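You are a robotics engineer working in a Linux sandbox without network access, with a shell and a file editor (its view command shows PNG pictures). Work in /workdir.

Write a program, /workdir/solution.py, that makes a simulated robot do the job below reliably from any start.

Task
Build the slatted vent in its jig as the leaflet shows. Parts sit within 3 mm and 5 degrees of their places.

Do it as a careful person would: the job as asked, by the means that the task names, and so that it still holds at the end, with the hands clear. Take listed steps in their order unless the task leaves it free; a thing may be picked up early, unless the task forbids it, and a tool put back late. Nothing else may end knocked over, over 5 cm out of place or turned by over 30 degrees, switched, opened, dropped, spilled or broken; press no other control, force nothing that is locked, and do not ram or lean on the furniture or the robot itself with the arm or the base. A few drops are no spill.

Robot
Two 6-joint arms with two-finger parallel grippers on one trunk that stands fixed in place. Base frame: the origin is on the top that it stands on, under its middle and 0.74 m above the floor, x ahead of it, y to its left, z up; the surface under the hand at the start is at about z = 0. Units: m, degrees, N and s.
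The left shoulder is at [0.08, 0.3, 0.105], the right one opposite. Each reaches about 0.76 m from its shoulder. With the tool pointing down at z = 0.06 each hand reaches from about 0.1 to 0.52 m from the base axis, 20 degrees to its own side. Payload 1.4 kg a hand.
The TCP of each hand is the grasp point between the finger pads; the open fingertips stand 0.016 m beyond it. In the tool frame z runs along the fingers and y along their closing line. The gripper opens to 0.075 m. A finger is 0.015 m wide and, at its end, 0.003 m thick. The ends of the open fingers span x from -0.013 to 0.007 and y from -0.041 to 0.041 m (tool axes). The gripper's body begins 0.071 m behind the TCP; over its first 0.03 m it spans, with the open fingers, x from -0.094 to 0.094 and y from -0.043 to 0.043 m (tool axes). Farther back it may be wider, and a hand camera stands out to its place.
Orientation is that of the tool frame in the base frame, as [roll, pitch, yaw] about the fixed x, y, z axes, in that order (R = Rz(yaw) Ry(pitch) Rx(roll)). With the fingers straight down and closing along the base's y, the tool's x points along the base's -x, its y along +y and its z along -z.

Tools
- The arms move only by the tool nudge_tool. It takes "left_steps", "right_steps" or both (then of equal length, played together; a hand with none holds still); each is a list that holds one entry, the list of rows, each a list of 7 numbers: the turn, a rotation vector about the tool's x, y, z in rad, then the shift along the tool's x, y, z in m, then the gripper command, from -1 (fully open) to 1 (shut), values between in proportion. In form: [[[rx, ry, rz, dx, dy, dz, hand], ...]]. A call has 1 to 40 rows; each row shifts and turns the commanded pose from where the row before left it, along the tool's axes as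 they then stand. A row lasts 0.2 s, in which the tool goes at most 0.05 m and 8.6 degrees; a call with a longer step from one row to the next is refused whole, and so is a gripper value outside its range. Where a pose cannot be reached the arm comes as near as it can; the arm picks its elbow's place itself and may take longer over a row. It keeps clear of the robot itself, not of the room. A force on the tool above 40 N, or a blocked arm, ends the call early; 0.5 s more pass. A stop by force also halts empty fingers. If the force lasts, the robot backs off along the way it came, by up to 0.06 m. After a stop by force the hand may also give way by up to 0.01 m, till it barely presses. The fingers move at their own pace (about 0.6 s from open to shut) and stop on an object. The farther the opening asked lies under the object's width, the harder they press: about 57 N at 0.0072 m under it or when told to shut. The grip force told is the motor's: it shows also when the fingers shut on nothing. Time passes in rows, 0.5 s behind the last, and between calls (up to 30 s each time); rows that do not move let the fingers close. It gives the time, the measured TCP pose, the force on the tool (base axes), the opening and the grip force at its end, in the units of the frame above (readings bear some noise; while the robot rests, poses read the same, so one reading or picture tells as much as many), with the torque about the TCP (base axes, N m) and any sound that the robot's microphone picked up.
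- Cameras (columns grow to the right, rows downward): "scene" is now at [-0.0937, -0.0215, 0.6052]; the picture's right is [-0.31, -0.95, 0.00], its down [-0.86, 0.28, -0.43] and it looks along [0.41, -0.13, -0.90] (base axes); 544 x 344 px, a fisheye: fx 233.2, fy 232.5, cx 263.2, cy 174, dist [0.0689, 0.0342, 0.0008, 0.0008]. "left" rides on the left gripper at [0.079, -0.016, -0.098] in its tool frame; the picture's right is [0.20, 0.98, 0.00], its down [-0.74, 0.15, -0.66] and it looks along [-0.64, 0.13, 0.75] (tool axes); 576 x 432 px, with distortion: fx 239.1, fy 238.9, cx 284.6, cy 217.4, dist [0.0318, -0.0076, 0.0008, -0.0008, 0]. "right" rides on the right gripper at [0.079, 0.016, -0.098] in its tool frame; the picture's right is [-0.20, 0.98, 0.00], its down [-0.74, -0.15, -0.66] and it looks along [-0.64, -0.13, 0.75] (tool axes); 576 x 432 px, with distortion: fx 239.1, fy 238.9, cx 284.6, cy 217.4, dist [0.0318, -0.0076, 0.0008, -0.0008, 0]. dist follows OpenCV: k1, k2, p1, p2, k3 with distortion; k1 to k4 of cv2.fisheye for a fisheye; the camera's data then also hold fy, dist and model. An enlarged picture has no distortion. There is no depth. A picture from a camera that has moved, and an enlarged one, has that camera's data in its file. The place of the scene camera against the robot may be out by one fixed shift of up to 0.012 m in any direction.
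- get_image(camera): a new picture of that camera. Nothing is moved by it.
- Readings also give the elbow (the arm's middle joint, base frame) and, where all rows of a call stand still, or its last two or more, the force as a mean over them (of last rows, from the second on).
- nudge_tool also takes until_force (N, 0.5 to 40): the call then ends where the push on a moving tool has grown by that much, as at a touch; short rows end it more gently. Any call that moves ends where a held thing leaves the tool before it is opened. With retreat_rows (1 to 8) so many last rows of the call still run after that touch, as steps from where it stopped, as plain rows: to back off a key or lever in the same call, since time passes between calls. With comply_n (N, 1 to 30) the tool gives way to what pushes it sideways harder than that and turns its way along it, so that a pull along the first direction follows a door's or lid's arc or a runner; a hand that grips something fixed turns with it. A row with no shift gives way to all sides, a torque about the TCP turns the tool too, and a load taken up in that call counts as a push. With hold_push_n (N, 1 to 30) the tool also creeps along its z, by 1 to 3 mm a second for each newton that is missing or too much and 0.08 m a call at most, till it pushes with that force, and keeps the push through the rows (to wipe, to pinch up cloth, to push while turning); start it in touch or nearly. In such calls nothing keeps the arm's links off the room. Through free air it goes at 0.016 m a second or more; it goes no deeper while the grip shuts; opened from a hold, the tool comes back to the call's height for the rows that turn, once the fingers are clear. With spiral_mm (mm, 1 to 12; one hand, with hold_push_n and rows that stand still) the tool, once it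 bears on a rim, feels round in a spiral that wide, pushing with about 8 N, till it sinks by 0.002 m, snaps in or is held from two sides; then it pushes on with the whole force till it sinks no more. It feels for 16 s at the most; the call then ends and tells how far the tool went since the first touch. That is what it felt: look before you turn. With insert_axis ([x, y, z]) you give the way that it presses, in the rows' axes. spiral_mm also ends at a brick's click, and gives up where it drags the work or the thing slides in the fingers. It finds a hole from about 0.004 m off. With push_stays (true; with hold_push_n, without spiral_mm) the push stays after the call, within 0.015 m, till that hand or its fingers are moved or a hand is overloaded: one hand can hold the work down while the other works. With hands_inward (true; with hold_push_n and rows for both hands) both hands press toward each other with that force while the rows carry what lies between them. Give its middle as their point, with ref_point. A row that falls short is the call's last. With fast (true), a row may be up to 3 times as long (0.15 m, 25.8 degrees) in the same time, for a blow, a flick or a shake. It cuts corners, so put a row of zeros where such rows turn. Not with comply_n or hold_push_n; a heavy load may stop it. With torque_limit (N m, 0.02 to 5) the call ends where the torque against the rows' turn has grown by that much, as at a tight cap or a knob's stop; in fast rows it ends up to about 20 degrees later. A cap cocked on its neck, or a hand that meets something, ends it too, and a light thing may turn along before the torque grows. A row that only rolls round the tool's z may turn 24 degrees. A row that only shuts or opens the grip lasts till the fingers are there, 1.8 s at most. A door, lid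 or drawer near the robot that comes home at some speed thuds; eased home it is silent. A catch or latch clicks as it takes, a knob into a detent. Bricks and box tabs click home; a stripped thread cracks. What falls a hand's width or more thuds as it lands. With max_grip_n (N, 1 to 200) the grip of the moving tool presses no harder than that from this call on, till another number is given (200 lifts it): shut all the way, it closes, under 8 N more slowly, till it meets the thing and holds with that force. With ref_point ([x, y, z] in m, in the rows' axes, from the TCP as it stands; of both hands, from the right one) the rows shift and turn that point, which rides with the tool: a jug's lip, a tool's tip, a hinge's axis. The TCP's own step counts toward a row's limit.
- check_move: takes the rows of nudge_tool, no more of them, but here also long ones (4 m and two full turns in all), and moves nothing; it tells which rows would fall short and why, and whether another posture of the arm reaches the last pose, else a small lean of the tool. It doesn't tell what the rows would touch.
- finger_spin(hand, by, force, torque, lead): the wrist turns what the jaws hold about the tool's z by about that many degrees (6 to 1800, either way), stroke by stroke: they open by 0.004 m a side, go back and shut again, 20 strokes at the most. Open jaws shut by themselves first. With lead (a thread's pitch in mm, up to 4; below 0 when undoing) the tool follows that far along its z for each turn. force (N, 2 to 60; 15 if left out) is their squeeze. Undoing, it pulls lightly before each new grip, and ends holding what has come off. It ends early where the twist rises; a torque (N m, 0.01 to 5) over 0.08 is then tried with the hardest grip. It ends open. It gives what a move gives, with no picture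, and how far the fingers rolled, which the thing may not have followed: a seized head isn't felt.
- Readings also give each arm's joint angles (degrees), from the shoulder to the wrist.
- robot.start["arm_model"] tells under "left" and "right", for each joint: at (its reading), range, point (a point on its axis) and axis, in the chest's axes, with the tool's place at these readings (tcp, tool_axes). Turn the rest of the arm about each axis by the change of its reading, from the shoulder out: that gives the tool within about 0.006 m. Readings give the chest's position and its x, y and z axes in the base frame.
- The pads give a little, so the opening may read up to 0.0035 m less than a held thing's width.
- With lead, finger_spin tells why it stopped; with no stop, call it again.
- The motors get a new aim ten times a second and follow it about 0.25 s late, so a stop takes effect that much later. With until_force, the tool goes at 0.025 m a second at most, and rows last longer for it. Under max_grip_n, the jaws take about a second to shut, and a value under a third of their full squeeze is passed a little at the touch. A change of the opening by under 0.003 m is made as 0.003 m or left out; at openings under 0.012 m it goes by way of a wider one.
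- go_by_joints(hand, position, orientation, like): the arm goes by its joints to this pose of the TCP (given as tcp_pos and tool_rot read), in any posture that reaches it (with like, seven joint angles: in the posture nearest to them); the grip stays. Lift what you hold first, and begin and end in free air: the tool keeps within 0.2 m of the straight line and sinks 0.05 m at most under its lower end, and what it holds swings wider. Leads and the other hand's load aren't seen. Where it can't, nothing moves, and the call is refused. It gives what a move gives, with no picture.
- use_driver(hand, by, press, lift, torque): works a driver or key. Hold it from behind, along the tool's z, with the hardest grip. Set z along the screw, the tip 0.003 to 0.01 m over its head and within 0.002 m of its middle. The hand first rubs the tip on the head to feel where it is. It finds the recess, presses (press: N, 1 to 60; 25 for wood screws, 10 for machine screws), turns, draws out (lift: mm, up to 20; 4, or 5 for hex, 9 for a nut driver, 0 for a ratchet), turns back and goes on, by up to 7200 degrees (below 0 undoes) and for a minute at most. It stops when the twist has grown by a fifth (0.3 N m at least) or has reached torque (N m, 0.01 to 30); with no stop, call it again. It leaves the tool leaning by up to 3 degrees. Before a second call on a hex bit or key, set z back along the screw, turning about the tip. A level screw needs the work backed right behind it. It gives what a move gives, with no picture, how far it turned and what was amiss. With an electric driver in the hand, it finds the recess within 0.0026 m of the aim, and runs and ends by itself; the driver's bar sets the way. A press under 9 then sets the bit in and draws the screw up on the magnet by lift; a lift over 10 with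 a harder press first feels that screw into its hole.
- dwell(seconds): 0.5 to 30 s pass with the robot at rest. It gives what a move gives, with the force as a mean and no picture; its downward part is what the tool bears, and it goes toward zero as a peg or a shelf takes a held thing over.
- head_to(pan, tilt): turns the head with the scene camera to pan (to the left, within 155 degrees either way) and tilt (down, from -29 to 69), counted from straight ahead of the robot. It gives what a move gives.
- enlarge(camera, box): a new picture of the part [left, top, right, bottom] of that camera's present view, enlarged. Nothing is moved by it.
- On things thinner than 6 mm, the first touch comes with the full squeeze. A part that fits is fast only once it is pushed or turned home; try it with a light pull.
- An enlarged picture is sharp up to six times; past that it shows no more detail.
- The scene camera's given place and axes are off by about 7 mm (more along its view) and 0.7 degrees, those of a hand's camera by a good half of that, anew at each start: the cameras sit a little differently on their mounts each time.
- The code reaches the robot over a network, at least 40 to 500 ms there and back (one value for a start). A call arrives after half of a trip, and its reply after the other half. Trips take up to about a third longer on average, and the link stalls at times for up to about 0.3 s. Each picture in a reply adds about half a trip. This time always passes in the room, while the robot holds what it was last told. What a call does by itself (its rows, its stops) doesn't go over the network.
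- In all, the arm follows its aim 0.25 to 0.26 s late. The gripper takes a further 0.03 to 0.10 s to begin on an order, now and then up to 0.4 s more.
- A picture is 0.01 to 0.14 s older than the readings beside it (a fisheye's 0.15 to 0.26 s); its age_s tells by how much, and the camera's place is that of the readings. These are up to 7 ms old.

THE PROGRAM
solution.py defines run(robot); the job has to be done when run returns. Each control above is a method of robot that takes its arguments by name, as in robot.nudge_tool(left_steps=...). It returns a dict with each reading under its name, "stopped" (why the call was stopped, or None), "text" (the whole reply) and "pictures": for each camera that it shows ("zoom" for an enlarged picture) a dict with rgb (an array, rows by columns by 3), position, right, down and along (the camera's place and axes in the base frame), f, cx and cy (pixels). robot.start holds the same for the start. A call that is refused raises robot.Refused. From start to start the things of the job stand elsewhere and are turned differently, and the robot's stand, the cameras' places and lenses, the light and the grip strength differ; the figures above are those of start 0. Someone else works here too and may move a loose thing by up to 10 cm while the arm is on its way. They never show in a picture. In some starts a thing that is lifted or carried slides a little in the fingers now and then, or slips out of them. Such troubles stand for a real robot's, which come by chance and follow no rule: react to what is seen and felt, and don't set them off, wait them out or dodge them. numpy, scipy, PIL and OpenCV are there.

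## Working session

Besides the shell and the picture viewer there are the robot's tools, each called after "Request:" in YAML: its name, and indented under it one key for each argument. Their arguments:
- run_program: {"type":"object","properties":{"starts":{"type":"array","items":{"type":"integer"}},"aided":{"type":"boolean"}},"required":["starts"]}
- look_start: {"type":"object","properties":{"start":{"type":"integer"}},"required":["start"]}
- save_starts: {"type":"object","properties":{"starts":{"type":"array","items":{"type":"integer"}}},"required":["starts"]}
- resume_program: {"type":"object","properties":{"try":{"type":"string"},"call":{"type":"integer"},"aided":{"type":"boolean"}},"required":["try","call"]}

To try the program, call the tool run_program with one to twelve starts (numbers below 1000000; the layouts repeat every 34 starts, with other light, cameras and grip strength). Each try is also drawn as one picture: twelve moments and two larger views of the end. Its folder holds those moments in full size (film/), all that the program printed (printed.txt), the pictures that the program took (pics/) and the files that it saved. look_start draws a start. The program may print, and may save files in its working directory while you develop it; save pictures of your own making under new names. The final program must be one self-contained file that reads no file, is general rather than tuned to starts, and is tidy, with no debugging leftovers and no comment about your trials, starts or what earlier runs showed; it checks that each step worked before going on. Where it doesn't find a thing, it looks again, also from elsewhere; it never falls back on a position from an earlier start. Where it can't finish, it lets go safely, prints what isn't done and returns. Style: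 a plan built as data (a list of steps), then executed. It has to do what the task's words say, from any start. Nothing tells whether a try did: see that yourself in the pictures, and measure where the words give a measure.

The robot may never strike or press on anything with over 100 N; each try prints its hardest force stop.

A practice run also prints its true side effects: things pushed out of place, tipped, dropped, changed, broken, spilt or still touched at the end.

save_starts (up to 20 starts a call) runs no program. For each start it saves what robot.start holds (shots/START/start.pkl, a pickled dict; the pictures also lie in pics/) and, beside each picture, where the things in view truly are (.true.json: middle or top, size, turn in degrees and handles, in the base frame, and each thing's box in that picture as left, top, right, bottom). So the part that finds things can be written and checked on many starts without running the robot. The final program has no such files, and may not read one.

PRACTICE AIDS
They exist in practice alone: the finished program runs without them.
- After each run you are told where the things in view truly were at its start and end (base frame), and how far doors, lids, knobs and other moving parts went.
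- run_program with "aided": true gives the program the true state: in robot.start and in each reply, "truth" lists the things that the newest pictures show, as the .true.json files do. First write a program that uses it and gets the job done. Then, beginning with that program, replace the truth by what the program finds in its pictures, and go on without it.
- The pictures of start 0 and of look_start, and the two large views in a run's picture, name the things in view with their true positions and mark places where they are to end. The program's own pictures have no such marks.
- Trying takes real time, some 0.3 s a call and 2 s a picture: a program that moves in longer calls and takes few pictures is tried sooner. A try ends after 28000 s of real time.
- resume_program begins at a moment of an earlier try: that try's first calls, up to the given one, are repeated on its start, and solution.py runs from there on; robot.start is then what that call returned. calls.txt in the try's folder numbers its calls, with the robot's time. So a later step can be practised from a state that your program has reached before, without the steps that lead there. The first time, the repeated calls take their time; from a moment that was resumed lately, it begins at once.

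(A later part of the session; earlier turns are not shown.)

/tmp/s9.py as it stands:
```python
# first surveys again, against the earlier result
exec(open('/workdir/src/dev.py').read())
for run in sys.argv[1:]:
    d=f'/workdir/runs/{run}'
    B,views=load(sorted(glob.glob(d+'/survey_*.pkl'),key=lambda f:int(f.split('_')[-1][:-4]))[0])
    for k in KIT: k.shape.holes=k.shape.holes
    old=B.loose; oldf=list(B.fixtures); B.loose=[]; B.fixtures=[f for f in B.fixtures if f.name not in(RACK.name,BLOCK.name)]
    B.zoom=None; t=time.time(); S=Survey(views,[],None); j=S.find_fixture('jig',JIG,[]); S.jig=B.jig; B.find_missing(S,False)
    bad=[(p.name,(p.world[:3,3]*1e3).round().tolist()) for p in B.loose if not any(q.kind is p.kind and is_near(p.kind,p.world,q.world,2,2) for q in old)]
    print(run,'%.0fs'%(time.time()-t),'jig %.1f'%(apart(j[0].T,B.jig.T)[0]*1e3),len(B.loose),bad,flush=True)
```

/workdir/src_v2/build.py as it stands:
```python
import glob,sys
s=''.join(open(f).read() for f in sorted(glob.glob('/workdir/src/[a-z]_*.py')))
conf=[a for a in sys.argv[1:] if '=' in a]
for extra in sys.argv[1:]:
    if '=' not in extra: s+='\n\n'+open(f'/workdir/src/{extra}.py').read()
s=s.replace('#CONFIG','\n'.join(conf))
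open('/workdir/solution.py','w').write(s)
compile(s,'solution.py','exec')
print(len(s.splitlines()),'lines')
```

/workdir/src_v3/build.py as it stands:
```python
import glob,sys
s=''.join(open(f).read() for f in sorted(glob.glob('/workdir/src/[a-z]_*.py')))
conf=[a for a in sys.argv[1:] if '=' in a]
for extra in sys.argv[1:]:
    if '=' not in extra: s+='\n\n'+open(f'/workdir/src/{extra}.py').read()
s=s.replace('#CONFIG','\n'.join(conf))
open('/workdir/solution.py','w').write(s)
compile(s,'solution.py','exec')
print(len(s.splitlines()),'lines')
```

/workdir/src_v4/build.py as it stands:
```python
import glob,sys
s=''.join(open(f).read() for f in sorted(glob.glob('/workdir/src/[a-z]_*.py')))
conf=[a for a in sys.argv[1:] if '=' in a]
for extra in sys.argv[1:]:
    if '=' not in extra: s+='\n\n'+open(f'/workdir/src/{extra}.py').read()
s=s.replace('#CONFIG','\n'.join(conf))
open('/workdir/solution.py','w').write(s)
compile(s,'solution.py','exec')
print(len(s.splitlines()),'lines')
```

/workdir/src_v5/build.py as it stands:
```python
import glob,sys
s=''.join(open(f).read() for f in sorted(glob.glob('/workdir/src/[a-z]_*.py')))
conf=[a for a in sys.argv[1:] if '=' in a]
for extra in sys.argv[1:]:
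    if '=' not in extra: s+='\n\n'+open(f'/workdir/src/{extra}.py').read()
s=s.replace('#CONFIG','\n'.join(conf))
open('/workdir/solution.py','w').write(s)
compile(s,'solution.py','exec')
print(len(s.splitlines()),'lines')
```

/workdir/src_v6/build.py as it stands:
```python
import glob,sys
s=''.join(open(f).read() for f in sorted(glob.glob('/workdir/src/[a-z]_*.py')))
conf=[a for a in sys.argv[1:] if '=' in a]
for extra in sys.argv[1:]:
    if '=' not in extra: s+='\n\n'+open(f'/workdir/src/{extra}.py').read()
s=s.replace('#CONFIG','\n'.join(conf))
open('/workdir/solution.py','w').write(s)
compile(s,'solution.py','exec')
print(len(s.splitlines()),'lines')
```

```bash
cd /workdir && python3 src/build.py && (timeout 550 python3 src/sim0.py 0 1 2 3 4 5 6 7 8 9 > /tmp/sim_a.txt 2>&1 & timeout 550 python3 src/sim0.py 10 11 12 13 14 15 16 17 18 19 > /tmp/sim_b.txt 2>&1; wait); cat /tmp/sim_a.txt /tmp/sim_b.txt
```

```text
2457 lines
0 0 4s l(312,0,60|0.3)>l0.0 l0.5 l0.0 r2.7 r0.0 r0.0 r0.0 r0.0 r0.0 r3.7:s30 r1.4 r2.0 r0.0 r0.0 l1.3 l1.6 r2.5 r0.9
1 0 20s l0.4 l0.5 l0.0 l2.5 r0.4 r0.0 r0.0 r0.0 r0.0 r3.7:s30 r1.4 r2.0 r0.0 r0.0 l1.3 l1.6 r2.5 r(455,-250,-60|3.3)>r0.9
2 -0.1 1s l0.9 l1.5 r0.9 r1.7 r0.0 r0.0 r0.0 r0.0 r0.0 r3.7:s30 r0.0 r1.1 r0.0 r0.0 l2.0 l2.5 r1.5 r0.9
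3 0 2s l0.4 l0.5 l0.0 l2.8 r0.4 r0.0 r0.0 r0.0 r0.0 r3.7:s30 r1.4 r2.0 r0.0 r0.0 l1.3 l1.6 r2.5 r0.9
4 -0.1 2s l0.9 r2.0 r1.0 r2.8 r0.0 r0.0 r0.0 r0.0 r0.0 r3.7:s30 r0.0 r1.1 r0.0 r0.0 l2.0 l2.5 r1.5 r4.0
5 0 2s l0.4 l0.5 l0.3 l2.2 r0.4 r0.0 r0.0 r0.0 r0.0 r3.7:s30 r1.4 r2.0 r0.0 r0.0 l1.3 l1.6 r2.5 r0.9
6 -0.05 2s r2.6 l1.4 r1.7 r2.2 r0.0 r0.0 r0.0 r0.0 r0.0 r3.7:s30 r0.7 r1.5 r0.0 r0.0 l1.6 l2.0 r2.4 r0.9
7 0 1s l0.4 l0.5 l0.5 l2.2 r0.4 r0.0 r0.0 r0.0 r0.0 r3.7:s30 r1.4 r2.0 r0.0 r0.0 l1.3 l1.6 r2.5 unseen
8 0 2s l0.4 l0.5 l0.2 l2.2 r0.4 r0.0 r0.0 r0.0 r0.0 r3.7:s30 r1.4 r2.0 r0.0 r0.0 l1.3 l1.6 r3.2 r0.9
9 0 8s l0.6 l0.5 l0.3 l2.5 r0.4 r0.0 r0.0 r0.0 r0.0 r3.7:s30 r1.4 r2.0 r0.0 r0.0 l1.3 l1.6 r2.5 r4.6
10 -0.05 1s l0.4 l1.0 l0.1 r2.2 r0.0 r0.0 r0.0 r0.0 r0.0 r3.7:s30 r0.7 r1.5 r0.0 r0.0 l1.6 l2.0 r2.4 r0.9
11 0 2s l0.4 l0.5 l0.1 l2.9 r0.4 r0.0 r0.0 r0.0 r0.0 r3.7:s30 r1.4 r2.0 r0.0 r0.0 l1.3 l1.6 r2.5 r3.6:s4
12 -0.1 1s l0.9 r1.1 r1.5 r2.3 r0.0 r0.0 r0.0 r0.0 r0.0 r3.7:s30 r0.0 r1.1 r0.0 r0.0 l2.0 l2.5 r1.5 r1.1
13 0 1s l0.4 l0.5 l0.0 l2.2 r0.4 r0.0 r0.0 r0.0 r0.0 r3.7:s30 r1.4 r2.0 r0.0 r0.0 l1.3 l1.6 r2.6 r1.1
14 0 2s l0.4 l0.5 l0.3 l1.5 r0.4 r0.0 r0.0 r0.0 r0.0 r3.7:s30 r1.4 r2.0 r0.0 r0.0 l1.3 l1.6 r2.5 r4.0:s4
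15 0 2s l0.4 l0.5 l0.1 l1.5 r0.4 r0.0 r0.0 r0.0 r0.0 r3.7:s30 r1.4 r2.0 r0.0 r0.0 l1.3 l1.6 r2.5 r0.9
16 0.05 53s l0.4 l(230,350,135|0.4)>l0.9 l0.2 l1.6 r0.4 r0.0 r0.0 r0.0 r0.0 r3.7:s30 l1.4 l1.5 r0.4 r0.3 l1.3 l1.2 r(155,-100,105|2.7)>l1.3 r1.3
17 0 20s l0.4 l0.5 l0.2 l2.8 r0.4 r0.0 r0.0 r0.0 r0.0 r3.7:s30 r1.4 r2.0 r0.0 r0.0 l1.3 l1.6 r2.5 raker[-1. -0.](2.4)>r0.9
18 -0.05 17s l0.4 l1.0 l0.7 r3.1 r0.0 r0.0 r0.0 r0.0 r0.0 r3.7:s30 r0.7 r1.5 r0.0 r0.0 l1.6 l2.0 r2.4 raker[-1.  -0.1](2.5)>r0.9
19 -0.05 2s l0.9 l1.0 l1.5 r3.5 r0.0 r0.0 r0.0 r0.0 r0.0 r3.7:s30 r0.7 r1.5 r0.0 r0.0 l1.6 l2.0 r2.4 r0.9
```

```bash
cd /workdir && cp -r src src_v7 && python3 /tmp/s9.py 028_start55 028_start63 025_start21 025_start27 2>&1 | tail -5; python3 src/build.py debug "DROPS={'random':['near jamb','far jamb','long facing','short facing'],'n':2}" PICS=False; df -h /workdir | tail -1
```

```text
028_start55 17s jig 0.0 18 []
028_start63 19s jig 0.0 18 []
025_start21 17s jig 0.0 18 []
025_start27 15s jig 0.0 18 []
2653 lines
/dev/vda        252G   44G   38G  54% /
```

Request:
run_program:
  starts: [55,58,34,36,38,41,43,45,47,50,52,64]
  aided: true

```text
start 55: the program ran to its end; ended at 1715 s after 886 calls; force stops 0; side effects: none; picture: runs/029_start55/film.png
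truly, at the start (base frame, m): near jamb middle [0.33, 0.203, 0.023], turned -3.0 degrees; end board middle [0.502, 0.054, 0.023], turned 20.0 degrees; long facing middle [0.379, 0.305, 0.006], turned -4.0 degrees; short facing middle [0.41, -0.353, 0.006], turned -3.0 degrees; far jamb middle [0.379, 0.252, 0.023], turned 0.0 degrees; end board middle [0.431, 0.086, 0.023], turned 175.0 degrees; long facing middle [0.356, 0.443, 0.006], turned -167.0 degrees; short facing middle [0.524, -0.366, 0.006], turned -173.0 degrees; cedar slat middle [0.288, -0.217, 0.028], turned -90.0 degrees; cedar slat middle [0.288, -0.255, 0.028], turned -90.0 degrees; cedar slat middle [0.288, -0.293, 0.028], turned -90.0 degrees; cedar slat middle [0.288, -0.331, 0.028], turned -90.0 degrees; cedar slat middle [0.288, -0.369, 0.028], turned -90.0 degrees; cedar slat middle [0.288, -0.407, 0.028], turned -90.0 degrees; dowel middle [0.465, -0.073, 0.022], turned -90.0 degrees; dowel middle [0.465, -0.111, 0.022], turned -90.0 degrees
truly, at the end (base frame, m): near jamb middle [0.243, 0.0, 0.035], turned -90.0 degrees; end board middle [0.312, -0.122, 0.035], turned 90.0 degrees; long facing middle [0.381, -0.001, 0.064], turned -90.0 degrees; short facing middle [0.312, 0.136, 0.064], turned 90.0 degrees; far jamb middle [0.381, 0.0, 0.035], turned -90.0 degrees; end board middle [0.312, 0.122, 0.035], turned -90.0 degrees; long facing middle [0.242, 0.0, 0.064], turned 90.0 degrees; short facing middle [0.311, -0.138, 0.064], turned 90.0 degrees; cedar slat middle [0.311, 0.085, 0.038], turned -90.0 degrees; cedar slat middle [0.311, 0.051, 0.038], turned -90.0 degrees; cedar slat middle [0.311, 0.017, 0.038], turned -90.0 degrees; cedar slat middle [0.311, -0.017, 0.038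], turned -90.0 degrees; cedar slat middle [0.311, -0.051, 0.038], turned -90.0 degrees; cedar slat middle [0.311, -0.085, 0.038], turned -90.0 degrees; dowel middle [0.243, 0.136, 0.055], turned -43.0 degrees; dowel middle [0.381, 0.136, 0.055], turned -101.0 degrees
Setback: injected drop.
Setback: injected drop.
The vent is built.

start 58: the program ran to its end; ended at 1611 s after 896 calls; force stops 0; side effects: none; picture: runs/029_start58/film.png
truly, at the start (base frame, m): near jamb middle [0.316, 0.202, 0.023], turned 13.0 degrees; end board middle [0.454, 0.066, 0.023], turned 145.0 degrees; long facing middle [0.393, 0.305, 0.006], turned -2.0 degrees; short facing middle [0.426, -0.262, 0.006], turned 15.0 degrees; far jamb middle [0.301, 0.479, 0.023], turned -4.0 degrees; end board middle [0.52, 0.06, 0.023], turned 2.0 degrees; long facing middle [0.34, 0.369, 0.006], turned 0.0 degrees; short facing middle [0.234, -0.515, 0.006], turned 124.0 degrees; cedar slat middle [0.288, -0.217, 0.028], turned -90.0 degrees; cedar slat middle [0.288, -0.255, 0.028], turned -90.0 degrees; cedar slat middle [0.288, -0.293, 0.028], turned -90.0 degrees; cedar slat middle [0.288, -0.331, 0.028], turned -90.0 degrees; cedar slat middle [0.288, -0.369, 0.028], turned -90.0 degrees; cedar slat middle [0.288, -0.407, 0.028], turned -90.0 degrees; dowel middle [0.465, -0.073, 0.022], turned -90.0 degrees; dowel middle [0.465, -0.111, 0.022], turned -90.0 degrees
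truly, at the end (base frame, m): near jamb middle [0.243, 0.0, 0.035], turned -90.0 degrees; end board middle [0.312, 0.122, 0.035], turned -90.0 degrees; long facing middle [0.381, 0.0, 0.064], turned -90.0 degrees; short facing middle [0.311, -0.138, 0.064], turned -90.0 degrees; far jamb middle [0.381, 0.0, 0.035], turned -90.0 degrees; end board middle [0.312, -0.122, 0.035], turned 90.0 degrees; long facing middle [0.242, 0.0, 0.064], turned -90.0 degrees; short facing middle [0.311, 0.136, 0.064], turned 90.0 degrees; cedar slat middle [0.311, 0.085, 0.038], turned -90.0 degrees; cedar slat middle [0.311, 0.051, 0.038], turned -90.0 degrees; cedar slat middle [0.311, 0.017, 0.038], turned -90.0 degrees; cedar slat middle [0.311, -0.017, 0.038], turned -90.0 degrees; cedar slat middle [0.311, -0.051, 0.038], turned -90.0 degrees; cedar slat middle [0.311, -0.085, 0.038], turned -90.0 degrees; dowel middle [0.381, 0.137, 0.055], turned 2.0 degrees; dowel middle [0.381, -0.137, 0.055], turned 57.0 degrees
Setback: injected drop.
Setback: injected drop.
Setback: the far jamb is not where it was.
Setback: the far jamb is not where it was.
Setback: the far jamb is not where it was.
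Setback: the short facing is not where it was.
The vent is built.

start 34: the program ran to its end; ended at 1419 s after 797 calls; force stops 0; side effects: none; picture: runs/029_start34/film.png
truly, at the start (base frame, m): near jamb middle [0.288, 0.21, 0.023], turned 179.0 degrees; end board middle [0.436, 0.107, 0.023], turned -4.0 degrees; long facing middle [0.365, 0.322, 0.006], turned 0.0 degrees; short facing middle [0.428, -0.404, 0.006], turned -2.0 degrees; far jamb middle [0.324, 0.273, 0.023], turned -2.0 degrees; end board middle [0.526, 0.012, 0.023], turned -13.0 degrees; long facing middle [0.383, 0.402, 0.006], turned -3.0 degrees; short facing middle [0.525, -0.328, 0.006], turned -163.0 degrees; cedar slat middle [0.288, -0.217, 0.028], turned -90.0 degrees; cedar slat middle [0.288, -0.255, 0.028], turned -90.0 degrees; cedar slat middle [0.288, -0.293, 0.028], turned -90.0 degrees; cedar slat middle [0.288, -0.331, 0.028], turned -90.0 degrees; cedar slat middle [0.288, -0.369, 0.028], turned -90.0 degrees; cedar slat middle [0.288, -0.407, 0.028], turned -90.0 degrees; dowel middle [0.465, -0.073, 0.022], turned -90.0 degrees; dowel middle [0.465, -0.111, 0.022], turned -90.0 degrees
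truly, at the end (base frame, m): near jamb middle [0.243, 0.0, 0.035], turned -90.0 degrees; end board middle [0.312, 0.122, 0.035], turned 90.0 degrees; long facing middle [0.381, -0.001, 0.064], turned -90.0 degrees; short facing middle [0.311, -0.137, 0.064], turned 90.0 degrees; far jamb middle [0.381, 0.0, 0.035], turned -90.0 degrees; end board middle [0.312, -0.122, 0.035], turned -90.0 degrees; long facing middle [0.242, 0.0, 0.064], turned -90.0 degrees; short facing middle [0.313, 0.136, 0.064], turned -90.0 degrees; cedar slat middle [0.311, 0.084, 0.038], turned -90.0 degrees; cedar slat middle [0.311, 0.05, 0.038], turned -90.0 degrees; cedar slat middle [0.311, 0.016, 0.038], turned -90.0 degrees; cedar slat middle [0.311, -0.018, 0.038], turned -90.0 degrees; cedar slat middle [0.311, -0.052, 0.038], turned -90.0 degrees; cedar slat middle [0.311, -0.086, 0.038], turned -90.0 degrees; dowel middle [0.243, 0.136, 0.055], turned -12.0 degrees; dowel middle [0.382, 0.136, 0.055], turned -105.0 degrees
Setback: injected drop.
Setback: injected drop.
The vent is built.

start 36: the program ran to its end; ended at 1355 s after 818 calls; force stops 0; side effects: none; picture: runs/029_start36/film.png
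truly, at the start (base frame, m): near jamb middle [0.271, 0.1, 0.023], turned 6.0 degrees; end board middle [0.509, -0.248, 0.023], turned 166.0 degrees; long facing middle [0.356, 0.204, 0.006], turned 0.0 degrees; short facing middle [0.461, -0.426, 0.006], turned 13.0 degrees; far jamb middle [0.365, 0.16, 0.023], turned 0.0 degrees; end board middle [0.473, -0.013, 0.023], turned 67.0 degrees; long facing middle [0.365, 0.364, 0.006], turned 36.0 degrees; short facing middle [0.341, -0.597, 0.006], turned -121.0 degrees; cedar slat middle [0.288, -0.317, 0.028], turned -90.0 degrees; cedar slat middle [0.288, -0.355, 0.028], turned -90.0 degrees; cedar slat middle [0.288, -0.393, 0.028], turned -90.0 degrees; cedar slat middle [0.288, -0.431, 0.028], turned -90.0 degrees; cedar slat middle [0.288, -0.469, 0.028], turned -90.0 degrees; cedar slat middle [0.288, -0.507, 0.028], turned -90.0 degrees; dowel middle [0.465, -0.135, 0.022], turned -90.0 degrees; dowel middle [0.465, -0.173, 0.022], turned -90.0 degrees
truly, at the end (base frame, m): near jamb middle [0.243, -0.1, 0.035], turned -90.0 degrees; end board middle [0.312, 0.022, 0.035], turned 90.0 degrees; long facing middle [0.381, -0.101, 0.064], turned -90.0 degrees; short facing middle [0.311, -0.237, 0.064], turned 90.0 degrees; far jamb middle [0.381, -0.1, 0.035], turned -90.0 degrees; end board middle [0.311, -0.222, 0.035], turned 90.0 degrees; long facing middle [0.242, -0.1, 0.064], turned -90.0 degrees; short facing middle [0.311, 0.036, 0.064], turned -90.0 degrees; cedar slat middle [0.311, -0.015, 0.038], turned -90.0 degrees; cedar slat middle [0.311, -0.049, 0.038], turned -90.0 degrees; cedar slat middle [0.311, -0.083, 0.038], turned -90.0 degrees; cedar slat middle [0.311, -0.117, 0.038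], turned -90.0 degrees; cedar slat middle [0.311, -0.151, 0.038], turned -90.0 degrees; cedar slat middle [0.312, -0.185, 0.038], turned -90.0 degrees; dowel middle [0.243, 0.037, 0.055], turned 119.0 degrees; dowel middle [0.381, 0.036, 0.055], turned -56.0 degrees
Setback: injected drop.
Setback: injected drop.
The vent is built.

start 38: the program ran to its end; ended at 5108 s after 2842 calls; force stops 1, the hardest at 40 N; side effects: none; picture: runs/029_start38/film.png
truly, at the start (base frame, m): near jamb middle [0.379, 0.114, 0.023], turned -1.0 degrees; end board middle [0.523, -0.263, 0.023], turned -5.0 degrees; long facing middle [0.36, 0.228, 0.006], turned -2.0 degrees; short facing middle [0.41, -0.405, 0.006], turned 2.0 degrees; far jamb middle [0.234, 0.168, 0.023], turned 176.0 degrees; end board middle [0.472, 0.019, 0.023], turned 54.0 degrees; long facing middle [0.395, 0.325, 0.006], turned -13.0 degrees; short facing middle [0.533, -0.467, 0.006], turned 168.0 degrees; cedar slat middle [0.288, -0.317, 0.028], turned -90.0 degrees; cedar slat middle [0.288, -0.355, 0.028], turned -90.0 degrees; cedar slat middle [0.288, -0.393, 0.028], turned -90.0 degrees; cedar slat middle [0.288, -0.431, 0.028], turned -90.0 degrees; cedar slat middle [0.288, -0.469, 0.028], turned -90.0 degrees; cedar slat middle [0.288, -0.507, 0.028], turned -90.0 degrees; dowel middle [0.465, -0.135, 0.022], turned -90.0 degrees; dowel middle [0.465, -0.173, 0.022], turned -90.0 degrees
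truly, at the end (base frame, m): near jamb middle [0.243, -0.1, 0.035], turned -90.0 degrees; end board middle [0.312, -0.222, 0.035], turned 90.0 degrees; long facing middle [0.36, 0.228, 0.006], turned -2.0 degrees; short facing middle [0.41, -0.405, 0.006], turned 2.0 degrees; far jamb middle [0.419, -0.142, 0.022], turned 90.0 degrees; end board middle [0.314, 0.022, 0.035], turned -90.0 degrees; long facing middle [0.395, 0.325, 0.006], turned -13.0 degrees; short facing middle [0.533, -0.467, 0.006], turned 168.0 degrees; cedar slat middle [0.313, -0.012, 0.037], turned -89.0 degrees; cedar slat middle [0.312, -0.046, 0.037], turned -88.0 degrees; cedar slat middle [0.314, -0.078, 0.037], turned -87.0 degrees; cedar slat middle [0.313, -0.113, 0.037], turned -88.0 degrees; cedar slat middle [0.312, -0.147, 0.037], turned -87.0 degrees; cedar slat middle [0.315, -0.182, 0.037], turned -89.0 degrees; dowel middle [0.465, -0.211, 0.022], turned -90.0 degrees; dowel middle [0.465, -0.249, 0.022], turned -90.0 degrees
Setback: injected drop.
The near jamb has left its seat.
Setback: the left end board does not go in.
The near jamb has left its seat.
Setback: the fingers did not close on the near jamb.
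Setback: the left end board does not go in.
Setback: the left end board does not go in.
Setback: the left end board does not go in.
Setback: the left end board does not go in.
Setback: the left end board does not go in.
Setback: no hand can bring the slat 6 to its place.
Setback: no hand can bring the slat 6 to its place.
Setback: no hand can bring the slat 6 to its place.
Setback: the far left dowel is not in its seat.
Setback: the fingers did not close on the dowel.
Setback: the fingers have no room at the dowel.
Setback: the right arm has no clear way.
Setback: the right arm has no clear way.
Setback: the right arm has no clear way.
Setback: the right arm has no clear way.
Setback: the right arm has no clear way.
Setback: the right arm has no clear way.
Setback: the right arm has no clear way.
Setback: the right arm has no clear way.
Setback: the right arm has no clear way.
Setback: the right arm has no clear way.
Setback: something is in the way of the left hand.
Setback: the fingers did not close on the dowel.
Setback: the left arm was stopped (stopped in row 2 (left hand): the held thing left the tool; the commanded pose is now the measured one).
Setback: the dowel is not where it was.
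Setback: the right arm has no clear way.
Setback: the right arm was stopped (stopped in row 3 (right hand): the force on the tool passed its limit at 40 N (the readings are from after the stop); the commanded pose is now the measured one).
Setback: the fingers have no room at the dowel.
Setback: the dowel is not where it was.
Setback: the dowel is not where it was.
Setback: the dowel is not where it was.
Setback: the dowel is not where it was.
Setback: something is in the way of the right hand.
Setback: the fingers have no room at the dowel.
Setback: the dowel is not where it was.
Setback: the fingers did not close on the dowel.
Setback: the dowel is not where it was.
Setback: the fingers have no room at the dowel.
Not done: far left dowel, near right dowel, far right dowel, near long facing, far long facing, left short facing, right short facing.

start 41: the program ran to its end; ended at 2627 s after 1257 calls; force stops 0; side effects: none; picture: runs/029_start41/film.png
truly, at the start (base frame, m): near jamb middle [0.392, 0.195, 0.023], turned -5.0 degrees; end board middle [0.451, 0.087, 0.023], turned 1.0 degrees; long facing middle [0.357, 0.317, 0.006], turned -4.0 degrees; far jamb middle [0.307, 0.258, 0.023], turned 3.0 degrees; end board middle [0.517, 0.026, 0.023], turned -171.0 degrees; long facing middle [0.395, 0.493, 0.006], turned -18.0 degrees; short facing middle [0.504, -0.287, 0.006], turned -160.0 degrees; cedar slat middle [0.288, -0.217, 0.028], turned -90.0 degrees; cedar slat middle [0.288, -0.255, 0.028], turned -90.0 degrees; cedar slat middle [0.288, -0.293, 0.028], turned -90.0 degrees; cedar slat middle [0.288, -0.331, 0.028], turned -90.0 degrees; cedar slat middle [0.288, -0.369, 0.028], turned -90.0 degrees; cedar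 slat middle [0.288, -0.407, 0.028], turned -90.0 degrees; dowel middle [0.465, -0.035, 0.022], turned -90.0 degrees; dowel middle [0.465, -0.073, 0.022], turned -90.0 degrees; dowel middle [0.465, -0.111, 0.022], turned -90.0 degrees
truly, at the end (base frame, m): near jamb middle [0.243, 0.0, 0.035], turned -90.0 degrees; end board middle [0.311, 0.122, 0.035], turned 90.0 degrees; long facing middle [0.381, 0.0, 0.064], turned -90.0 degrees; short facing middle [0.311, 0.136, 0.064], turned 90.0 degrees; far jamb middle [0.381, 0.0, 0.035], turned -90.0 degrees; end board middle [0.311, -0.122, 0.035], turned -90.0 degrees; long facing middle [0.242, 0.0, 0.064], turned -90.0 degrees; short facing middle [0.311, -0.138, 0.064], turned 90.0 degrees; cedar slat middle [0.311, 0.085, 0.038], turned -90.0 degrees; cedar slat middle [0.311, 0.051, 0.038], turned -90.0 degrees; cedar slat middle [0.311, 0.017, 0.038], turned -90.0 degrees; cedar slat middle [0.311, -0.017, 0.038], turned -90.0 degrees; cedar slat middle [0.312, -0.051, 0.038], turned -90.0 degrees; cedar slat middle [0.312, -0.085, 0.038], turned -90.0 degrees; dowel middle [0.381, 0.137, 0.055], turned -11.0 degrees; dowel middle [0.381, -0.137, 0.055], turned -101.0 degrees
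Setback: injected drop.
Setback: injected drop.
The left end board has left its seat.
The near left dowel has left its seat.
The far left dowel has left its seat.
EXCEPTION KeyError('near left dowel')
Setback: 'near left dowel'.
Setback: a part has been moved.
Setback: the dowel is not where it was.
Setback: no hand can bring the far left dowel to its place.
Setback: the short facing is not where it was.
The vent is built.

start 43: the program ran to its end; ended at 1482 s after 821 calls; force stops 0; side effects: none; picture: runs/029_start43/film.png
truly, at the start (base frame, m): near jamb middle [0.344, 0.207, 0.023], turned -1.0 degrees; end board middle [0.443, 0.096, 0.023], turned 8.0 degrees; long facing middle [0.39, 0.32, 0.006], turned 5.0 degrees; short facing middle [0.458, -0.34, 0.006], turned -168.0 degrees; far jamb middle [0.391, 0.249, 0.023], turned 2.0 degrees; end board middle [0.539, 0.038, 0.023], turned 6.0 degrees; long facing middle [0.282, 0.402, 0.006], turned -7.0 degrees; short facing middle [0.511, -0.141, 0.006], turned 174.0 degrees; cedar slat middle [0.288, -0.217, 0.028], turned -90.0 degrees; cedar slat middle [0.288, -0.255, 0.028], turned -90.0 degrees; cedar slat middle [0.288, -0.293, 0.028], turned -90.0 degrees; cedar slat middle [0.288, -0.331, 0.028], turned -90.0 degrees; cedar slat middle [0.288, -0.369, 0.028], turned -90.0 degrees; cedar slat middle [0.288, -0.407, 0.028], turned -90.0 degrees; dowel middle [0.465, -0.073, 0.022], turned -90.0 degrees; dowel middle [0.465, -0.111, 0.022], turned -90.0 degrees
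truly, at the end (base frame, m): near jamb middle [0.243, 0.0, 0.035], turned -90.0 degrees; end board middle [0.311, 0.122, 0.035], turned 90.0 degrees; long facing middle [0.38, 0.001, 0.064], turned -90.0 degrees; short facing middle [0.312, 0.138, 0.064], turned 90.0 degrees; far jamb middle [0.381, 0.0, 0.035], turned -90.0 degrees; end board middle [0.311, -0.122, 0.035], turned 90.0 degrees; long facing middle [0.242, 0.0, 0.064], turned -90.0 degrees; short facing middle [0.311, -0.137, 0.064], turned -90.0 degrees; cedar slat middle [0.311, 0.085, 0.038], turned -90.0 degrees; cedar slat middle [0.311, 0.051, 0.038], turned -90.0 degrees; cedar slat middle [0.311, 0.017, 0.038], turned -90.0 degrees; cedar slat middle [0.311, -0.017, 0.038], turned -90.0 degrees; cedar slat middle [0.311, -0.051, 0.038], turned -90.0 degrees; cedar slat middle [0.311, -0.085, 0.038], turned -90.0 degrees; dowel middle [0.243, 0.137, 0.055], turned -11.0 degrees; dowel middle [0.381, 0.137, 0.055], turned -101.0 degrees
Setback: injected drop.
Setback: injected drop.
The vent is built.

start 45: the program ran to its end; ended at 1575 s after 872 calls; force stops 0; side effects: none; picture: runs/029_start45/film.png
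truly, at the start (base frame, m): near jamb middle [0.312, 0.204, 0.023], turned -10.0 degrees; end board middle [0.539, 0.028, 0.023], turned -179.0 degrees; long facing middle [0.376, 0.321, 0.006], turned -3.0 degrees; short facing middle [0.407, -0.34, 0.006], turned -1.0 degrees; far jamb middle [0.381, 0.263, 0.023], turned 0.0 degrees; end board middle [0.5, 0.142, 0.023], turned -4.0 degrees; long facing middle [0.359, 0.415, 0.006], turned -10.0 degrees; short facing middle [0.54, -0.382, 0.006], turned 3.0 degrees; cedar slat middle [0.288, -0.217, 0.028], turned -90.0 degrees; cedar slat middle [0.288, -0.255, 0.028], turned -90.0 degrees; cedar slat middle [0.288, -0.293, 0.028], turned -90.0 degrees; cedar slat middle [0.288, -0.331, 0.028], turned -90.0 degrees; cedar slat middle [0.288, -0.369, 0.028], turned -90.0 degrees; cedar slat middle [0.288, -0.407, 0.028], turned -90.0 degrees; dowel middle [0.465, -0.073, 0.022], turned -90.0 degrees; dowel middle [0.465, -0.111, 0.022], turned -90.0 degrees
truly, at the end (base frame, m): near jamb middle [0.243, 0.0, 0.035], turned -90.0 degrees; end board middle [0.312, -0.122, 0.035], turned -90.0 degrees; long facing middle [0.38, 0.0, 0.064], turned -90.0 degrees; short facing middle [0.311, 0.136, 0.064], turned 90.0 degrees; far jamb middle [0.381, 0.0, 0.035], turned -90.0 degrees; end board middle [0.311, 0.122, 0.035], turned -90.0 degrees; long facing middle [0.242, -0.001, 0.064], turned -90.0 degrees; short facing middle [0.311, -0.138, 0.064], turned 90.0 degrees; cedar slat middle [0.312, 0.085, 0.038], turned -90.0 degrees; cedar slat middle [0.312, 0.051, 0.038], turned -90.0 degrees; cedar slat middle [0.311, 0.017, 0.038], turned -90.0 degrees; cedar slat middle [0.312, -0.017, 0.038], turned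 -90.0 degrees; cedar slat middle [0.312, -0.051, 0.038], turned -90.0 degrees; cedar slat middle [0.311, -0.085, 0.038], turned -90.0 degrees; dowel middle [0.243, 0.136, 0.055], turned -34.0 degrees; dowel middle [0.381, 0.137, 0.055], turned -34.0 degrees
Setback: injected drop.
Setback: injected drop.
The vent is built.

start 47: the program ran to its end; ended at 1605 s after 982 calls; force stops 0; side effects: none; picture: runs/029_start47/film.png
truly, at the start (base frame, m): near jamb middle [0.281, 0.217, 0.023], turned 2.0 degrees; end board middle [0.435, 0.11, 0.023], turned -1.0 degrees; long facing middle [0.386, 0.32, 0.006], turned -2.0 degrees; short facing middle [0.289, -0.508, 0.006], turned -110.0 degrees; far jamb middle [0.359, 0.265, 0.023], turned -2.0 degrees; end board middle [0.484, 0.127, 0.023], turned 15.0 degrees; long facing middle [0.345, 0.386, 0.006], turned -1.0 degrees; short facing middle [0.491, -0.303, 0.006], turned -87.0 degrees; cedar slat middle [0.288, -0.217, 0.028], turned -90.0 degrees; cedar slat middle [0.288, -0.255, 0.028], turned -90.0 degrees; cedar slat middle [0.288, -0.293, 0.028], turned -90.0 degrees; cedar slat middle [0.288, -0.331, 0.028], turned -90.0 degrees; cedar slat middle [0.288, -0.369, 0.028], turned -90.0 degrees; cedar slat middle [0.288, -0.407, 0.028], turned -90.0 degrees; dowel middle [0.465, -0.035, 0.022], turned -90.0 degrees; dowel middle [0.465, -0.073, 0.022], turned -90.0 degrees
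truly, at the end (base frame, m): near jamb middle [0.243, 0.0, 0.035], turned -90.0 degrees; end board middle [0.312, 0.122, 0.035], turned 90.0 degrees; long facing middle [0.381, 0.0, 0.064], turned -90.0 degrees; short facing middle [0.312, -0.138, 0.064], turned -90.0 degrees; far jamb middle [0.381, 0.0, 0.035], turned -90.0 degrees; end board middle [0.312, -0.122, 0.035], turned 90.0 degrees; long facing middle [0.242, -0.001, 0.064], turned -90.0 degrees; short facing middle [0.313, 0.137, 0.064], turned -90.0 degrees; cedar slat middle [0.312, 0.085, 0.038], turned -90.0 degrees; cedar slat middle [0.311, 0.051, 0.038], turned -90.0 degrees; cedar slat middle [0.311, 0.017, 0.038], turned -90.0 degrees; cedar slat middle [0.312, -0.017, 0.038], turned -90.0 degrees; cedar slat middle [0.311, -0.051, 0.038], turned -90.0 degrees; cedar slat middle [0.312, -0.085, 0.038], turned -90.0 degrees; dowel middle [0.243, 0.136, 0.055], turned -11.0 degrees; dowel middle [0.381, 0.136, 0.055], turned -102.0 degrees
Setback: injected drop.
Setback: the left arm was stopped (stopped in row 6 (left hand): the held thing left the tool; the commanded pose is now the measured one).
Setback: injected drop.
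Setback: the short facing is not where it was.
Setback: the left short facing does not go in.
Setback: the right arm was stopped (stopped in row 5 (right hand): the held thing left the tool; the commanded pose is now the measured one).
The vent is built.

start 50: the program ran to its end; ended at 4535 s after 2102 calls; force stops 1, the hardest at 40 N; side effects: none; picture: runs/029_start50/film.png
truly, at the start (base frame, m): near jamb middle [0.326, 0.278, 0.023], turned 19.0 degrees; end board middle [0.465, 0.135, 0.023], turned 4.0 degrees; long facing middle [0.479, 0.38, 0.006], turned 178.0 degrees; short facing middle [0.41, -0.378, 0.006], turned -172.0 degrees; far jamb middle [0.355, 0.533, 0.023], turned -173.0 degrees; end board middle [0.512, 0.121, 0.023], turned 1.0 degrees; long facing middle [0.351, 0.445, 0.006], turned 2.0 degrees; short facing middle [0.511, -0.272, 0.006], turned -14.0 degrees; cedar slat middle [0.288, -0.167, 0.028], turned -90.0 degrees; cedar slat middle [0.288, -0.205, 0.028], turned -90.0 degrees; cedar slat middle [0.288, -0.243, 0.028], turned -90.0 degrees; cedar slat middle [0.288, -0.281, 0.028], turned -90.0 degrees; cedar slat middle [0.288, -0.319, 0.028], turned -90.0 degrees; cedar slat middle [0.288, -0.357, 0.028], turned -90.0 degrees; dowel middle [0.465, -0.061, 0.022], turned -90.0 degrees; dowel middle [0.465, -0.099, 0.022], turned -90.0 degrees
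truly, at the end (base frame, m): near jamb middle [0.381, 0.05, 0.035], turned 90.0 degrees; end board middle [0.312, 0.172, 0.035], turned -90.0 degrees; long facing middle [0.479, 0.38, 0.006], turned 178.0 degrees; short facing middle [0.41, -0.378, 0.006], turned -172.0 degrees; far jamb middle [0.391, 0.0, 0.067], turned -153.0 degrees; end board middle [0.312, -0.072, 0.035], turned 90.0 degrees; long facing middle [0.351, 0.445, 0.006], turned 2.0 degrees; short facing middle [0.511, -0.272, 0.006], turned -14.0 degrees; cedar slat middle [0.287, -0.168, 0.028], turned -90.0 degrees; cedar slat middle [0.289, -0.205, 0.028], turned -90.0 degrees; cedar slat middle [0.288, -0.243, 0.028], turned -90.0 degrees; cedar slat middle [0.288, -0.281, 0.028], turned -90.0 degrees; cedar slat middle [0.467, 0.15, 0.003], turned 72.0 degrees; cedar slat middle [0.287, -0.319, 0.028], turned -90.0 degrees; dowel middle [0.465, -0.023, 0.022], turned -90.0 degrees; dowel middle [0.465, -0.061, 0.022], turned -90.0 degrees
Setback: injected drop.
Setback: the far jamb is the other way round.
Setback: the slat 1 does not go in.
Setback: the slat 1 does not go in.
Setback: the slat 1 does not go in.
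Setback: the slat 1 does not go in.
Setback: the right arm was stopped (stopped in row 13 (right hand): the force on the tool passed its limit at 40 N (the readings are from after the stop); the commanded pose is now the measured one).
Setback: the slat 2 does not go in.
The near jamb has left its seat.
The slat 1 has left its seat.
Setback: the fingers did not close on the near jamb.
Setback: the near jamb is the other way round.
Setback: the near jamb is the other way round.
Setback: the near jamb is the other way round.
Setback: the near jamb is the other way round.
Setback: the near jamb is the other way round.
Setback: the near jamb is the other way round.
Setback: the near jamb is the other way round.
Setback: the near jamb is the other way round.
Setback: the near jamb is the other way round.
Setback: the near jamb is the other way round.
Setback: the near jamb is the other way round.
Setback: the right arm has no clear way.
Setback: the near jamb is the other way round.
Setback: the near jamb is the other way round.
Setback: the near jamb is the other way round.
Not done: near jamb, slat 1, slat 2, slat 3, slat 4, slat 5, slat 6, near left dowel, far left dowel, near right dowel, far right dowel, near long facing, far long facing, left short facing, right short facing.

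start 52: the program ran to its end; ended at 1502 s after 844 calls; force stops 0; side effects: none; picture: runs/029_start52/film.png
truly, at the start (base frame, m): near jamb middle [0.348, 0.177, 0.023], turned 7.0 degrees; end board middle [0.462, 0.025, 0.023], turned -13.0 degrees; long facing middle [0.326, 0.453, 0.006], turned -24.0 degrees; short facing middle [0.417, -0.387, 0.006], turned -11.0 degrees; far jamb middle [0.329, 0.245, 0.023], turned 4.0 degrees; end board middle [0.514, 0.016, 0.023], turned -178.0 degrees; long facing middle [0.3, 0.318, 0.006], turned 1.0 degrees; short facing middle [0.565, -0.35, 0.006], turned 8.0 degrees; cedar slat middle [0.288, -0.267, 0.028], turned -90.0 degrees; cedar slat middle [0.288, -0.305, 0.028], turned -90.0 degrees; cedar slat middle [0.288, -0.343, 0.028], turned -90.0 degrees; cedar slat middle [0.288, -0.381, 0.028], turned -90.0 degrees; cedar slat middle [0.288, -0.419, 0.028], turned -90.0 degrees; cedar slat middle [0.288, -0.457, 0.028], turned -90.0 degrees; dowel middle [0.465, -0.085, 0.022], turned -90.0 degrees; dowel middle [0.465, -0.123, 0.022], turned -90.0 degrees
truly, at the end (base frame, m): near jamb middle [0.243, -0.05, 0.035], turned -90.0 degrees; end board middle [0.312, 0.072, 0.035], turned -90.0 degrees; long facing middle [0.243, -0.05, 0.064], turned -90.0 degrees; short facing middle [0.313, 0.087, 0.064], turned -90.0 degrees; far jamb middle [0.381, -0.05, 0.035], turned -90.0 degrees; end board middle [0.312, -0.172, 0.035], turned 90.0 degrees; long facing middle [0.381, -0.051, 0.064], turned -90.0 degrees; short facing middle [0.312, -0.188, 0.064], turned -90.0 degrees; cedar slat middle [0.312, 0.035, 0.038], turned -90.0 degrees; cedar slat middle [0.312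, 0.001, 0.038], turned -90.0 degrees; cedar slat middle [0.312, -0.033, 0.038], turned -90.0 degrees; cedar slat middle [0.312, -0.067, 0.038], turned -90.0 degrees; cedar slat middle [0.312, -0.101, 0.038], turned -90.0 degrees; cedar slat middle [0.312, -0.135, 0.038], turned -90.0 degrees; dowel middle [0.381, 0.086, 0.055], turned -56.0 degrees; dowel middle [0.243, 0.086, 0.055], turned -34.0 degrees
Setback: injected drop.
Setback: injected drop.
Setback: the fingers have no room at the short facing.
Setback: no hand can bring the right short facing to its place.
The vent is built.

start 64: the program ran to its end; ended at 1568 s after 751 calls; force stops 0; side effects: none; picture: runs/029_start64/film.png
truly, at the start (base frame, m): near jamb middle [0.291, 0.223, 0.023], turned 2.0 degrees; end board middle [0.447, 0.05, 0.023], turned -3.0 degrees; long facing middle [0.418, 0.318, 0.006], turned -1.0 degrees; short facing middle [0.416, -0.329, 0.006], turned -2.0 degrees; far jamb middle [0.36, 0.268, 0.023], turned -1.0 degrees; end board middle [0.443, 0.17, 0.023], turned -93.0 degrees; long facing middle [0.453, 0.411, 0.006], turned -10.0 degrees; short facing middle [0.522, -0.081, 0.006], turned -179.0 degrees; cedar slat middle [0.288, -0.217, 0.028], turned -90.0 degrees; cedar slat middle [0.288, -0.255, 0.028], turned -90.0 degrees; cedar slat middle [0.288, -0.293, 0.028], turned -90.0 degrees; cedar slat middle [0.288, -0.331, 0.028], turned -90.0 degrees; cedar slat middle [0.288, -0.369, 0.028], turned -90.0 degrees; cedar slat middle [0.288, -0.407, 0.028], turned -90.0 degrees; dowel middle [0.465, -0.035, 0.022], turned -90.0 degrees; dowel middle [0.465, -0.073, 0.022], turned -90.0 degrees
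truly, at the end (base frame, m): near jamb middle [0.243, 0.0, 0.035], turned -90.0 degrees; end board middle [0.311, -0.122, 0.035], turned 90.0 degrees; long facing middle [0.381, 0.0, 0.064], turned -90.0 degrees; short facing middle [0.313, 0.137, 0.064], turned 90.0 degrees; far jamb middle [0.381, 0.0, 0.035], turned -90.0 degrees; end board middle [0.312, 0.122, 0.035], turned -90.0 degrees; long facing middle [0.242, 0.0, 0.064], turned -90.0 degrees; short facing middle [0.311, -0.137, 0.064], turned 89.0 degrees; cedar slat middle [0.311, 0.084, 0.038], turned -90.0 degrees; cedar slat middle [0.311, 0.05, 0.038], turned -90.0 degrees; cedar slat middle [0.312, 0.016, 0.038], turned -90.0 degrees; cedar slat middle [0.312, -0.018, 0.038], turned -90.0 degrees; cedar slat middle [0.311, -0.052, 0.038], turned -90.0 degrees; cedar slat middle [0.312, -0.086, 0.038], turned -90.0 degrees; dowel middle [0.381, 0.136, 0.055], turned -34.0 degrees; dowel middle [0.243, 0.136, 0.055], turned -34.0 degrees
Setback: injected drop.
Setback: injected drop.
Setback: the short facing is not where it was.
The vent is built.
```

```bash
cd /workdir && grep -E "STEP|PICK|INSERT|SET_DOWN|HAND_OVER|PUSH |SETBACK|INJECT|STOPPED|SURVEY|SEATED|FOUND" runs/029_start38/log.txt | cut -c1-260 | head -60
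```

```text
  23    45 SURVEY missing {} jig [303.88 -99.41] []
  33   101 ==== STEP near jamb real 132s
  33   101 PICK near jamb at [371. 116.  23.] up [0. 0. 1.] left cost 0.5 z [ 0.17  0.   -0.98] tip [ 0.  0. -0.] tilt 0 open 38 short 0
  48   135 INSERT [235. -99.  35.] left cost 0.5 z [ 0.17  0.   -0.98] tip [ 0.  0. -0.] tilt 0 open 28 short 0
  81   183  SEATED near jamb out 0.6 est-true [-0.1  0.4  0.4] y-90.0 t0 [  0.1   0.4   0.4| 0.01 -0.79 -0.11]
  81   183 ==== STEP far jamb real 215s
  81   183 PICK far jamb at [226. 170.  23.] up [-0. -0.  1.] right cost 1.6 z [-0.34  0.   -0.94] tip [0. 0. 1.] tilt 0 open 38 short 0
  98   226 INSERT [373. -99.  35.] right cost 1.5 z [-0.34  0.   -0.94] tip [0. 0. 1.] tilt 0 open 28 short 0
  99   234  INJECT drop 0.53 [315. -65. 188.]
 101   237  SETBACK injected drop
 111   249   SURVEY missing {} jig [303.88 -99.41] [('end board', [473.0, 1.0, 6.0], [0.0, 1.0, 0.0], 'est-true [  9.4   0.4 -10. ] y0.0 t84'), ('near jamb', [221.0, -100.0, 27.0], [0.0, 1.0, -0.0], 'est-true [ 0.8 -0.1 -0. ] y-90.0 t90'), ('far jamb', [316.0,
 111   249 ==== STEP near jamb real 290s
 111   249 PICK far jamb at [308. -94.  37.] up [ 0.11  0.99 -0.  ] right cost 0.0 z [-0. -1. -0.] tip [-0. -7. -0.] tilt 0 open 66 short 0
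 123   300 SET_DOWN [130.   1.   9.] right cost 0.5 z [-0.01 -1.    0.  ] tip [-0. -7. -0.] tilt 0 open 56 short 2
 145   331 PICK near jamb at [212. -99.  27.] up [-0.    1.    0.02] right cost 2.5 z [-0. -1. -0.] tip [-60.  -7.  -0.] tilt 4 open 66 short 0
 159   354 HAND_OVER [260.   0. 200.] left cost 0.5 z [ 0.17  0.   -0.98] tip [ 0.  0. -0.] tilt 0 open 40 short 0
 180   396 INSERT [235. -99.  35.] left cost 0.0 z [ 0.17 -0.   -0.99] tip [ 1. -0. -3.] tilt 0 open 29 short 0
 214   452  SEATED near jamb out 0.1 est-true [-0.3  0.3  0.1] y-90.0 t0 [ -0.1   0.3   0.1| 0.01 -0.37  0.03]
 214   452 ==== STEP far jamb real 471s
 214   452 PICK far jamb at [130.   0.   9.] up [-0.  1. -0.] left cost 1.5 z [ 0. -1. -0.] tip [30. -7. -0.] tilt 0 open 66 short 0
 224   470 HAND_OVER [260.   0. 200.] right cost 0.0 z [-0.  0. -1.] tip [ 0.  0. -1.] tilt 0 open 40 short 0
 245   513 INSERT [373. -99.  35.] right cost 0.0 z [ 0.  0. -1.] tip [ 3.  1. 10.] tilt 0 open 28 short 0
 364   708  SEATED far jamb out 5.1 est-true [ 1.3 -7.1 -1. ] y90.0 t179 [  1.1   1.9   2.0| 1.08 -2.02 -0.04]
 364   708 PUSH far jamb at [374. -98.  37.] by [  0.  -0. -14.] right cost 0.3 z [ 0.02 -0.04 -1.  ] tip [-85.   1.  28.] tilt 0 open 0 short 0
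 385   748  SEATED far jamb out 5.1 est-true [ 1.2 -5.4 -2.4] y90.0 t179 [  1.0   3.6   0.6| 1.78 -0.15  0.47]
 385   748 PUSH far jamb at [374. -96.  36.] by [  0.  -0. -14.] right cost 0.3 z [ 0.03 -0.   -1.  ] tip [-85.   0.  28.] tilt 0 open 0 short 0
 399   782  SEATED far jamb out 4.6 est-true [ 1.1 -7.  -1.4] y90.0 t179 [  0.9   2.0   1.6| 1.15 -0.59  0.06]
 399   782 PUSH far jamb at [374. -97.  37.] by [  0.  -0. -14.] right cost 0.3 z [ 0.02 -0.01 -1.  ] tip [-85.   0.  28.] tilt 0 open 0 short 0
 412   808  SEATED far jamb out 4.5 est-true [ 1.2 -6.5 -1.5] y90.0 t179 [  1.0   2.5   1.5| 1.11 -0.62 -0.14]
 412   808 ==== STEP left end board real 835s
 412   808 PICK end board at [457.   2.  15.] up [ 0.12  0.99 -0.12] left cost 1.8 z [-0.5  -0.87 -0.  ] tip [18. -1. -0.] tilt 0 open 66 short 0
 425   845 HAND_OVER [340.   0. 170.] right cost 1.9 z [ 0.17  0.   -0.98] tip [-35.   0.   4.] tilt 0 open 34 short 0
 446   889 INSERT [304.  25.  35.] right cost 0.0 z [ 0.16 -0.   -0.99] tip [-38.   0.   5.] tilt 0 open 22 short 0
 592  1138  SETBACK the left end board does not go in
 594  1140  SET_DOWN [180. -49.  23.] right cost 0.0 z [-0.14 -0.   -0.99] tip [-37.  -0.  -1.] tilt 0 open 22 short 0
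 725  1324   SURVEY missing {} jig [303.88 -99.41] [('near jamb', [228.0, -100.0, 27.0], [0.0, 1.0, -0.0], 'est-true [ 0.3 -0.1 -0. ] y-90.0 t90')]
 725  1324 ==== STEP near jamb real 1409s
 725  1324 PICK near jamb at [220. -99.  27.] up [ 0.  1. -0.] left cost 2.1 z [ 0.26 -0.97 -0.  ] tip [30. -5. -0.] tilt 0 open 66 short 0
 740  1370 HAND_OVER [340.   0. 170.] right cost 0.5 z [ 0.17 -0.   -0.98] tip [ 0.  0. -0.] tilt 0 open 40 short 0
 757  1410  SETBACK the fingers did not close on the near jamb
 774  1448   SURVEY missing {} jig [303.88 -99.41] [('near jamb', [327.0, -10.0, 57.0], [0.21, 0.94, -0.28], 'est-true [-0.2 -0.   0.8] y-53.0 t106')]
 774  1448 PICK near jamb at [319.  -9.  57.] up [ 0.21  0.94 -0.28] left cost 0.1 z [ 0. -1. -0.] tip [-0. -7. -0.] tilt 0 open 66 short 0
 784  1482 HAND_OVER [340.   0. 170.] right cost 1.3 z [ 0.17 -0.   -0.98] tip [-20.   0.  -0.] tilt 0 open 40 short 0
 805  1524 INSERT [235. -99.  35.] right cost 0.0 z [ 0.16  0.   -0.99] tip [-21.   0.  -1.] tilt 0 open 30 short 0
 879  1650  SEATED near jamb out 0.9 est-true [ 0.5 -0.5  0.2] y-90.0 t0 [  0.7  -0.5   0.2|-0.13 -1.85 -0.10]
 879  1650 ==== STEP left end board real 1723s
 879  1650 PICK end board at [170. -43.  23.] up [-0. -0.  1.] right cost 0.5 z [ 0.17  0.   -0.98] tip [0. 0. 4.] tilt 0 open 32 short 0
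 891  1671 INSERT [301.  23.  35.] right cost 0.5 z [ 0.17  0.   -0.98] tip [0. 0. 4.] tilt 0 open 22 short 0
 981  1811  SETBACK the left end board does not go in
 983  1814  SET_DOWN [180. -49.  23.] right cost 0.0 z [ 0.16 -0.   -0.99] tip [-1. -0.  5.] tilt 0 open 22 short 0
1009  1852   SURVEY missing {} jig [303.88 -99.41] []
1009  1852 PICK end board at [180. -50.  23.] up [-0. -0.  1.] left cost 0.5 z [ 0.17  0.   -0.98] tip [0. 0. 4.] tilt 0 open 32 short 0
1022  1880 INSERT [302.  24.  35.] left cost 0.5 z [ 0.17  0.   -0.98] tip [0. 0. 4.] tilt 0 open 22 short 0
1148  2059  SETBACK the left end board does not go in
1150  2062  SET_DOWN [180. -49.  23.] left cost 0.0 z [ 0.18  0.01 -0.98] tip [0. 0. 3.] tilt 0 open 22 short 0
1188  2113   SURVEY missing {} jig [303.88 -99.41] []
1188  2113 PICK end board at [180. -48.  23.] up [0. 0. 1.] left cost 1.0 z [ 0.34  0.   -0.94] tip [0. 0. 5.] tilt 0 open 32 short 0
1201  2141 INSERT [302.  25.  35.] left cost 1.0 z [ 0.34  0.   -0.94] tip [0. 0. 5.] tilt 0 open 22 short 0
1309  2302  SETBACK the left end board does not go in
1311  2304  SET_DOWN [180. -49.  23.] left cost 0.0 z [ 0.32  0.   -0.95] tip [-0. -0. 11.] tilt 0 open 23 short 0
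```

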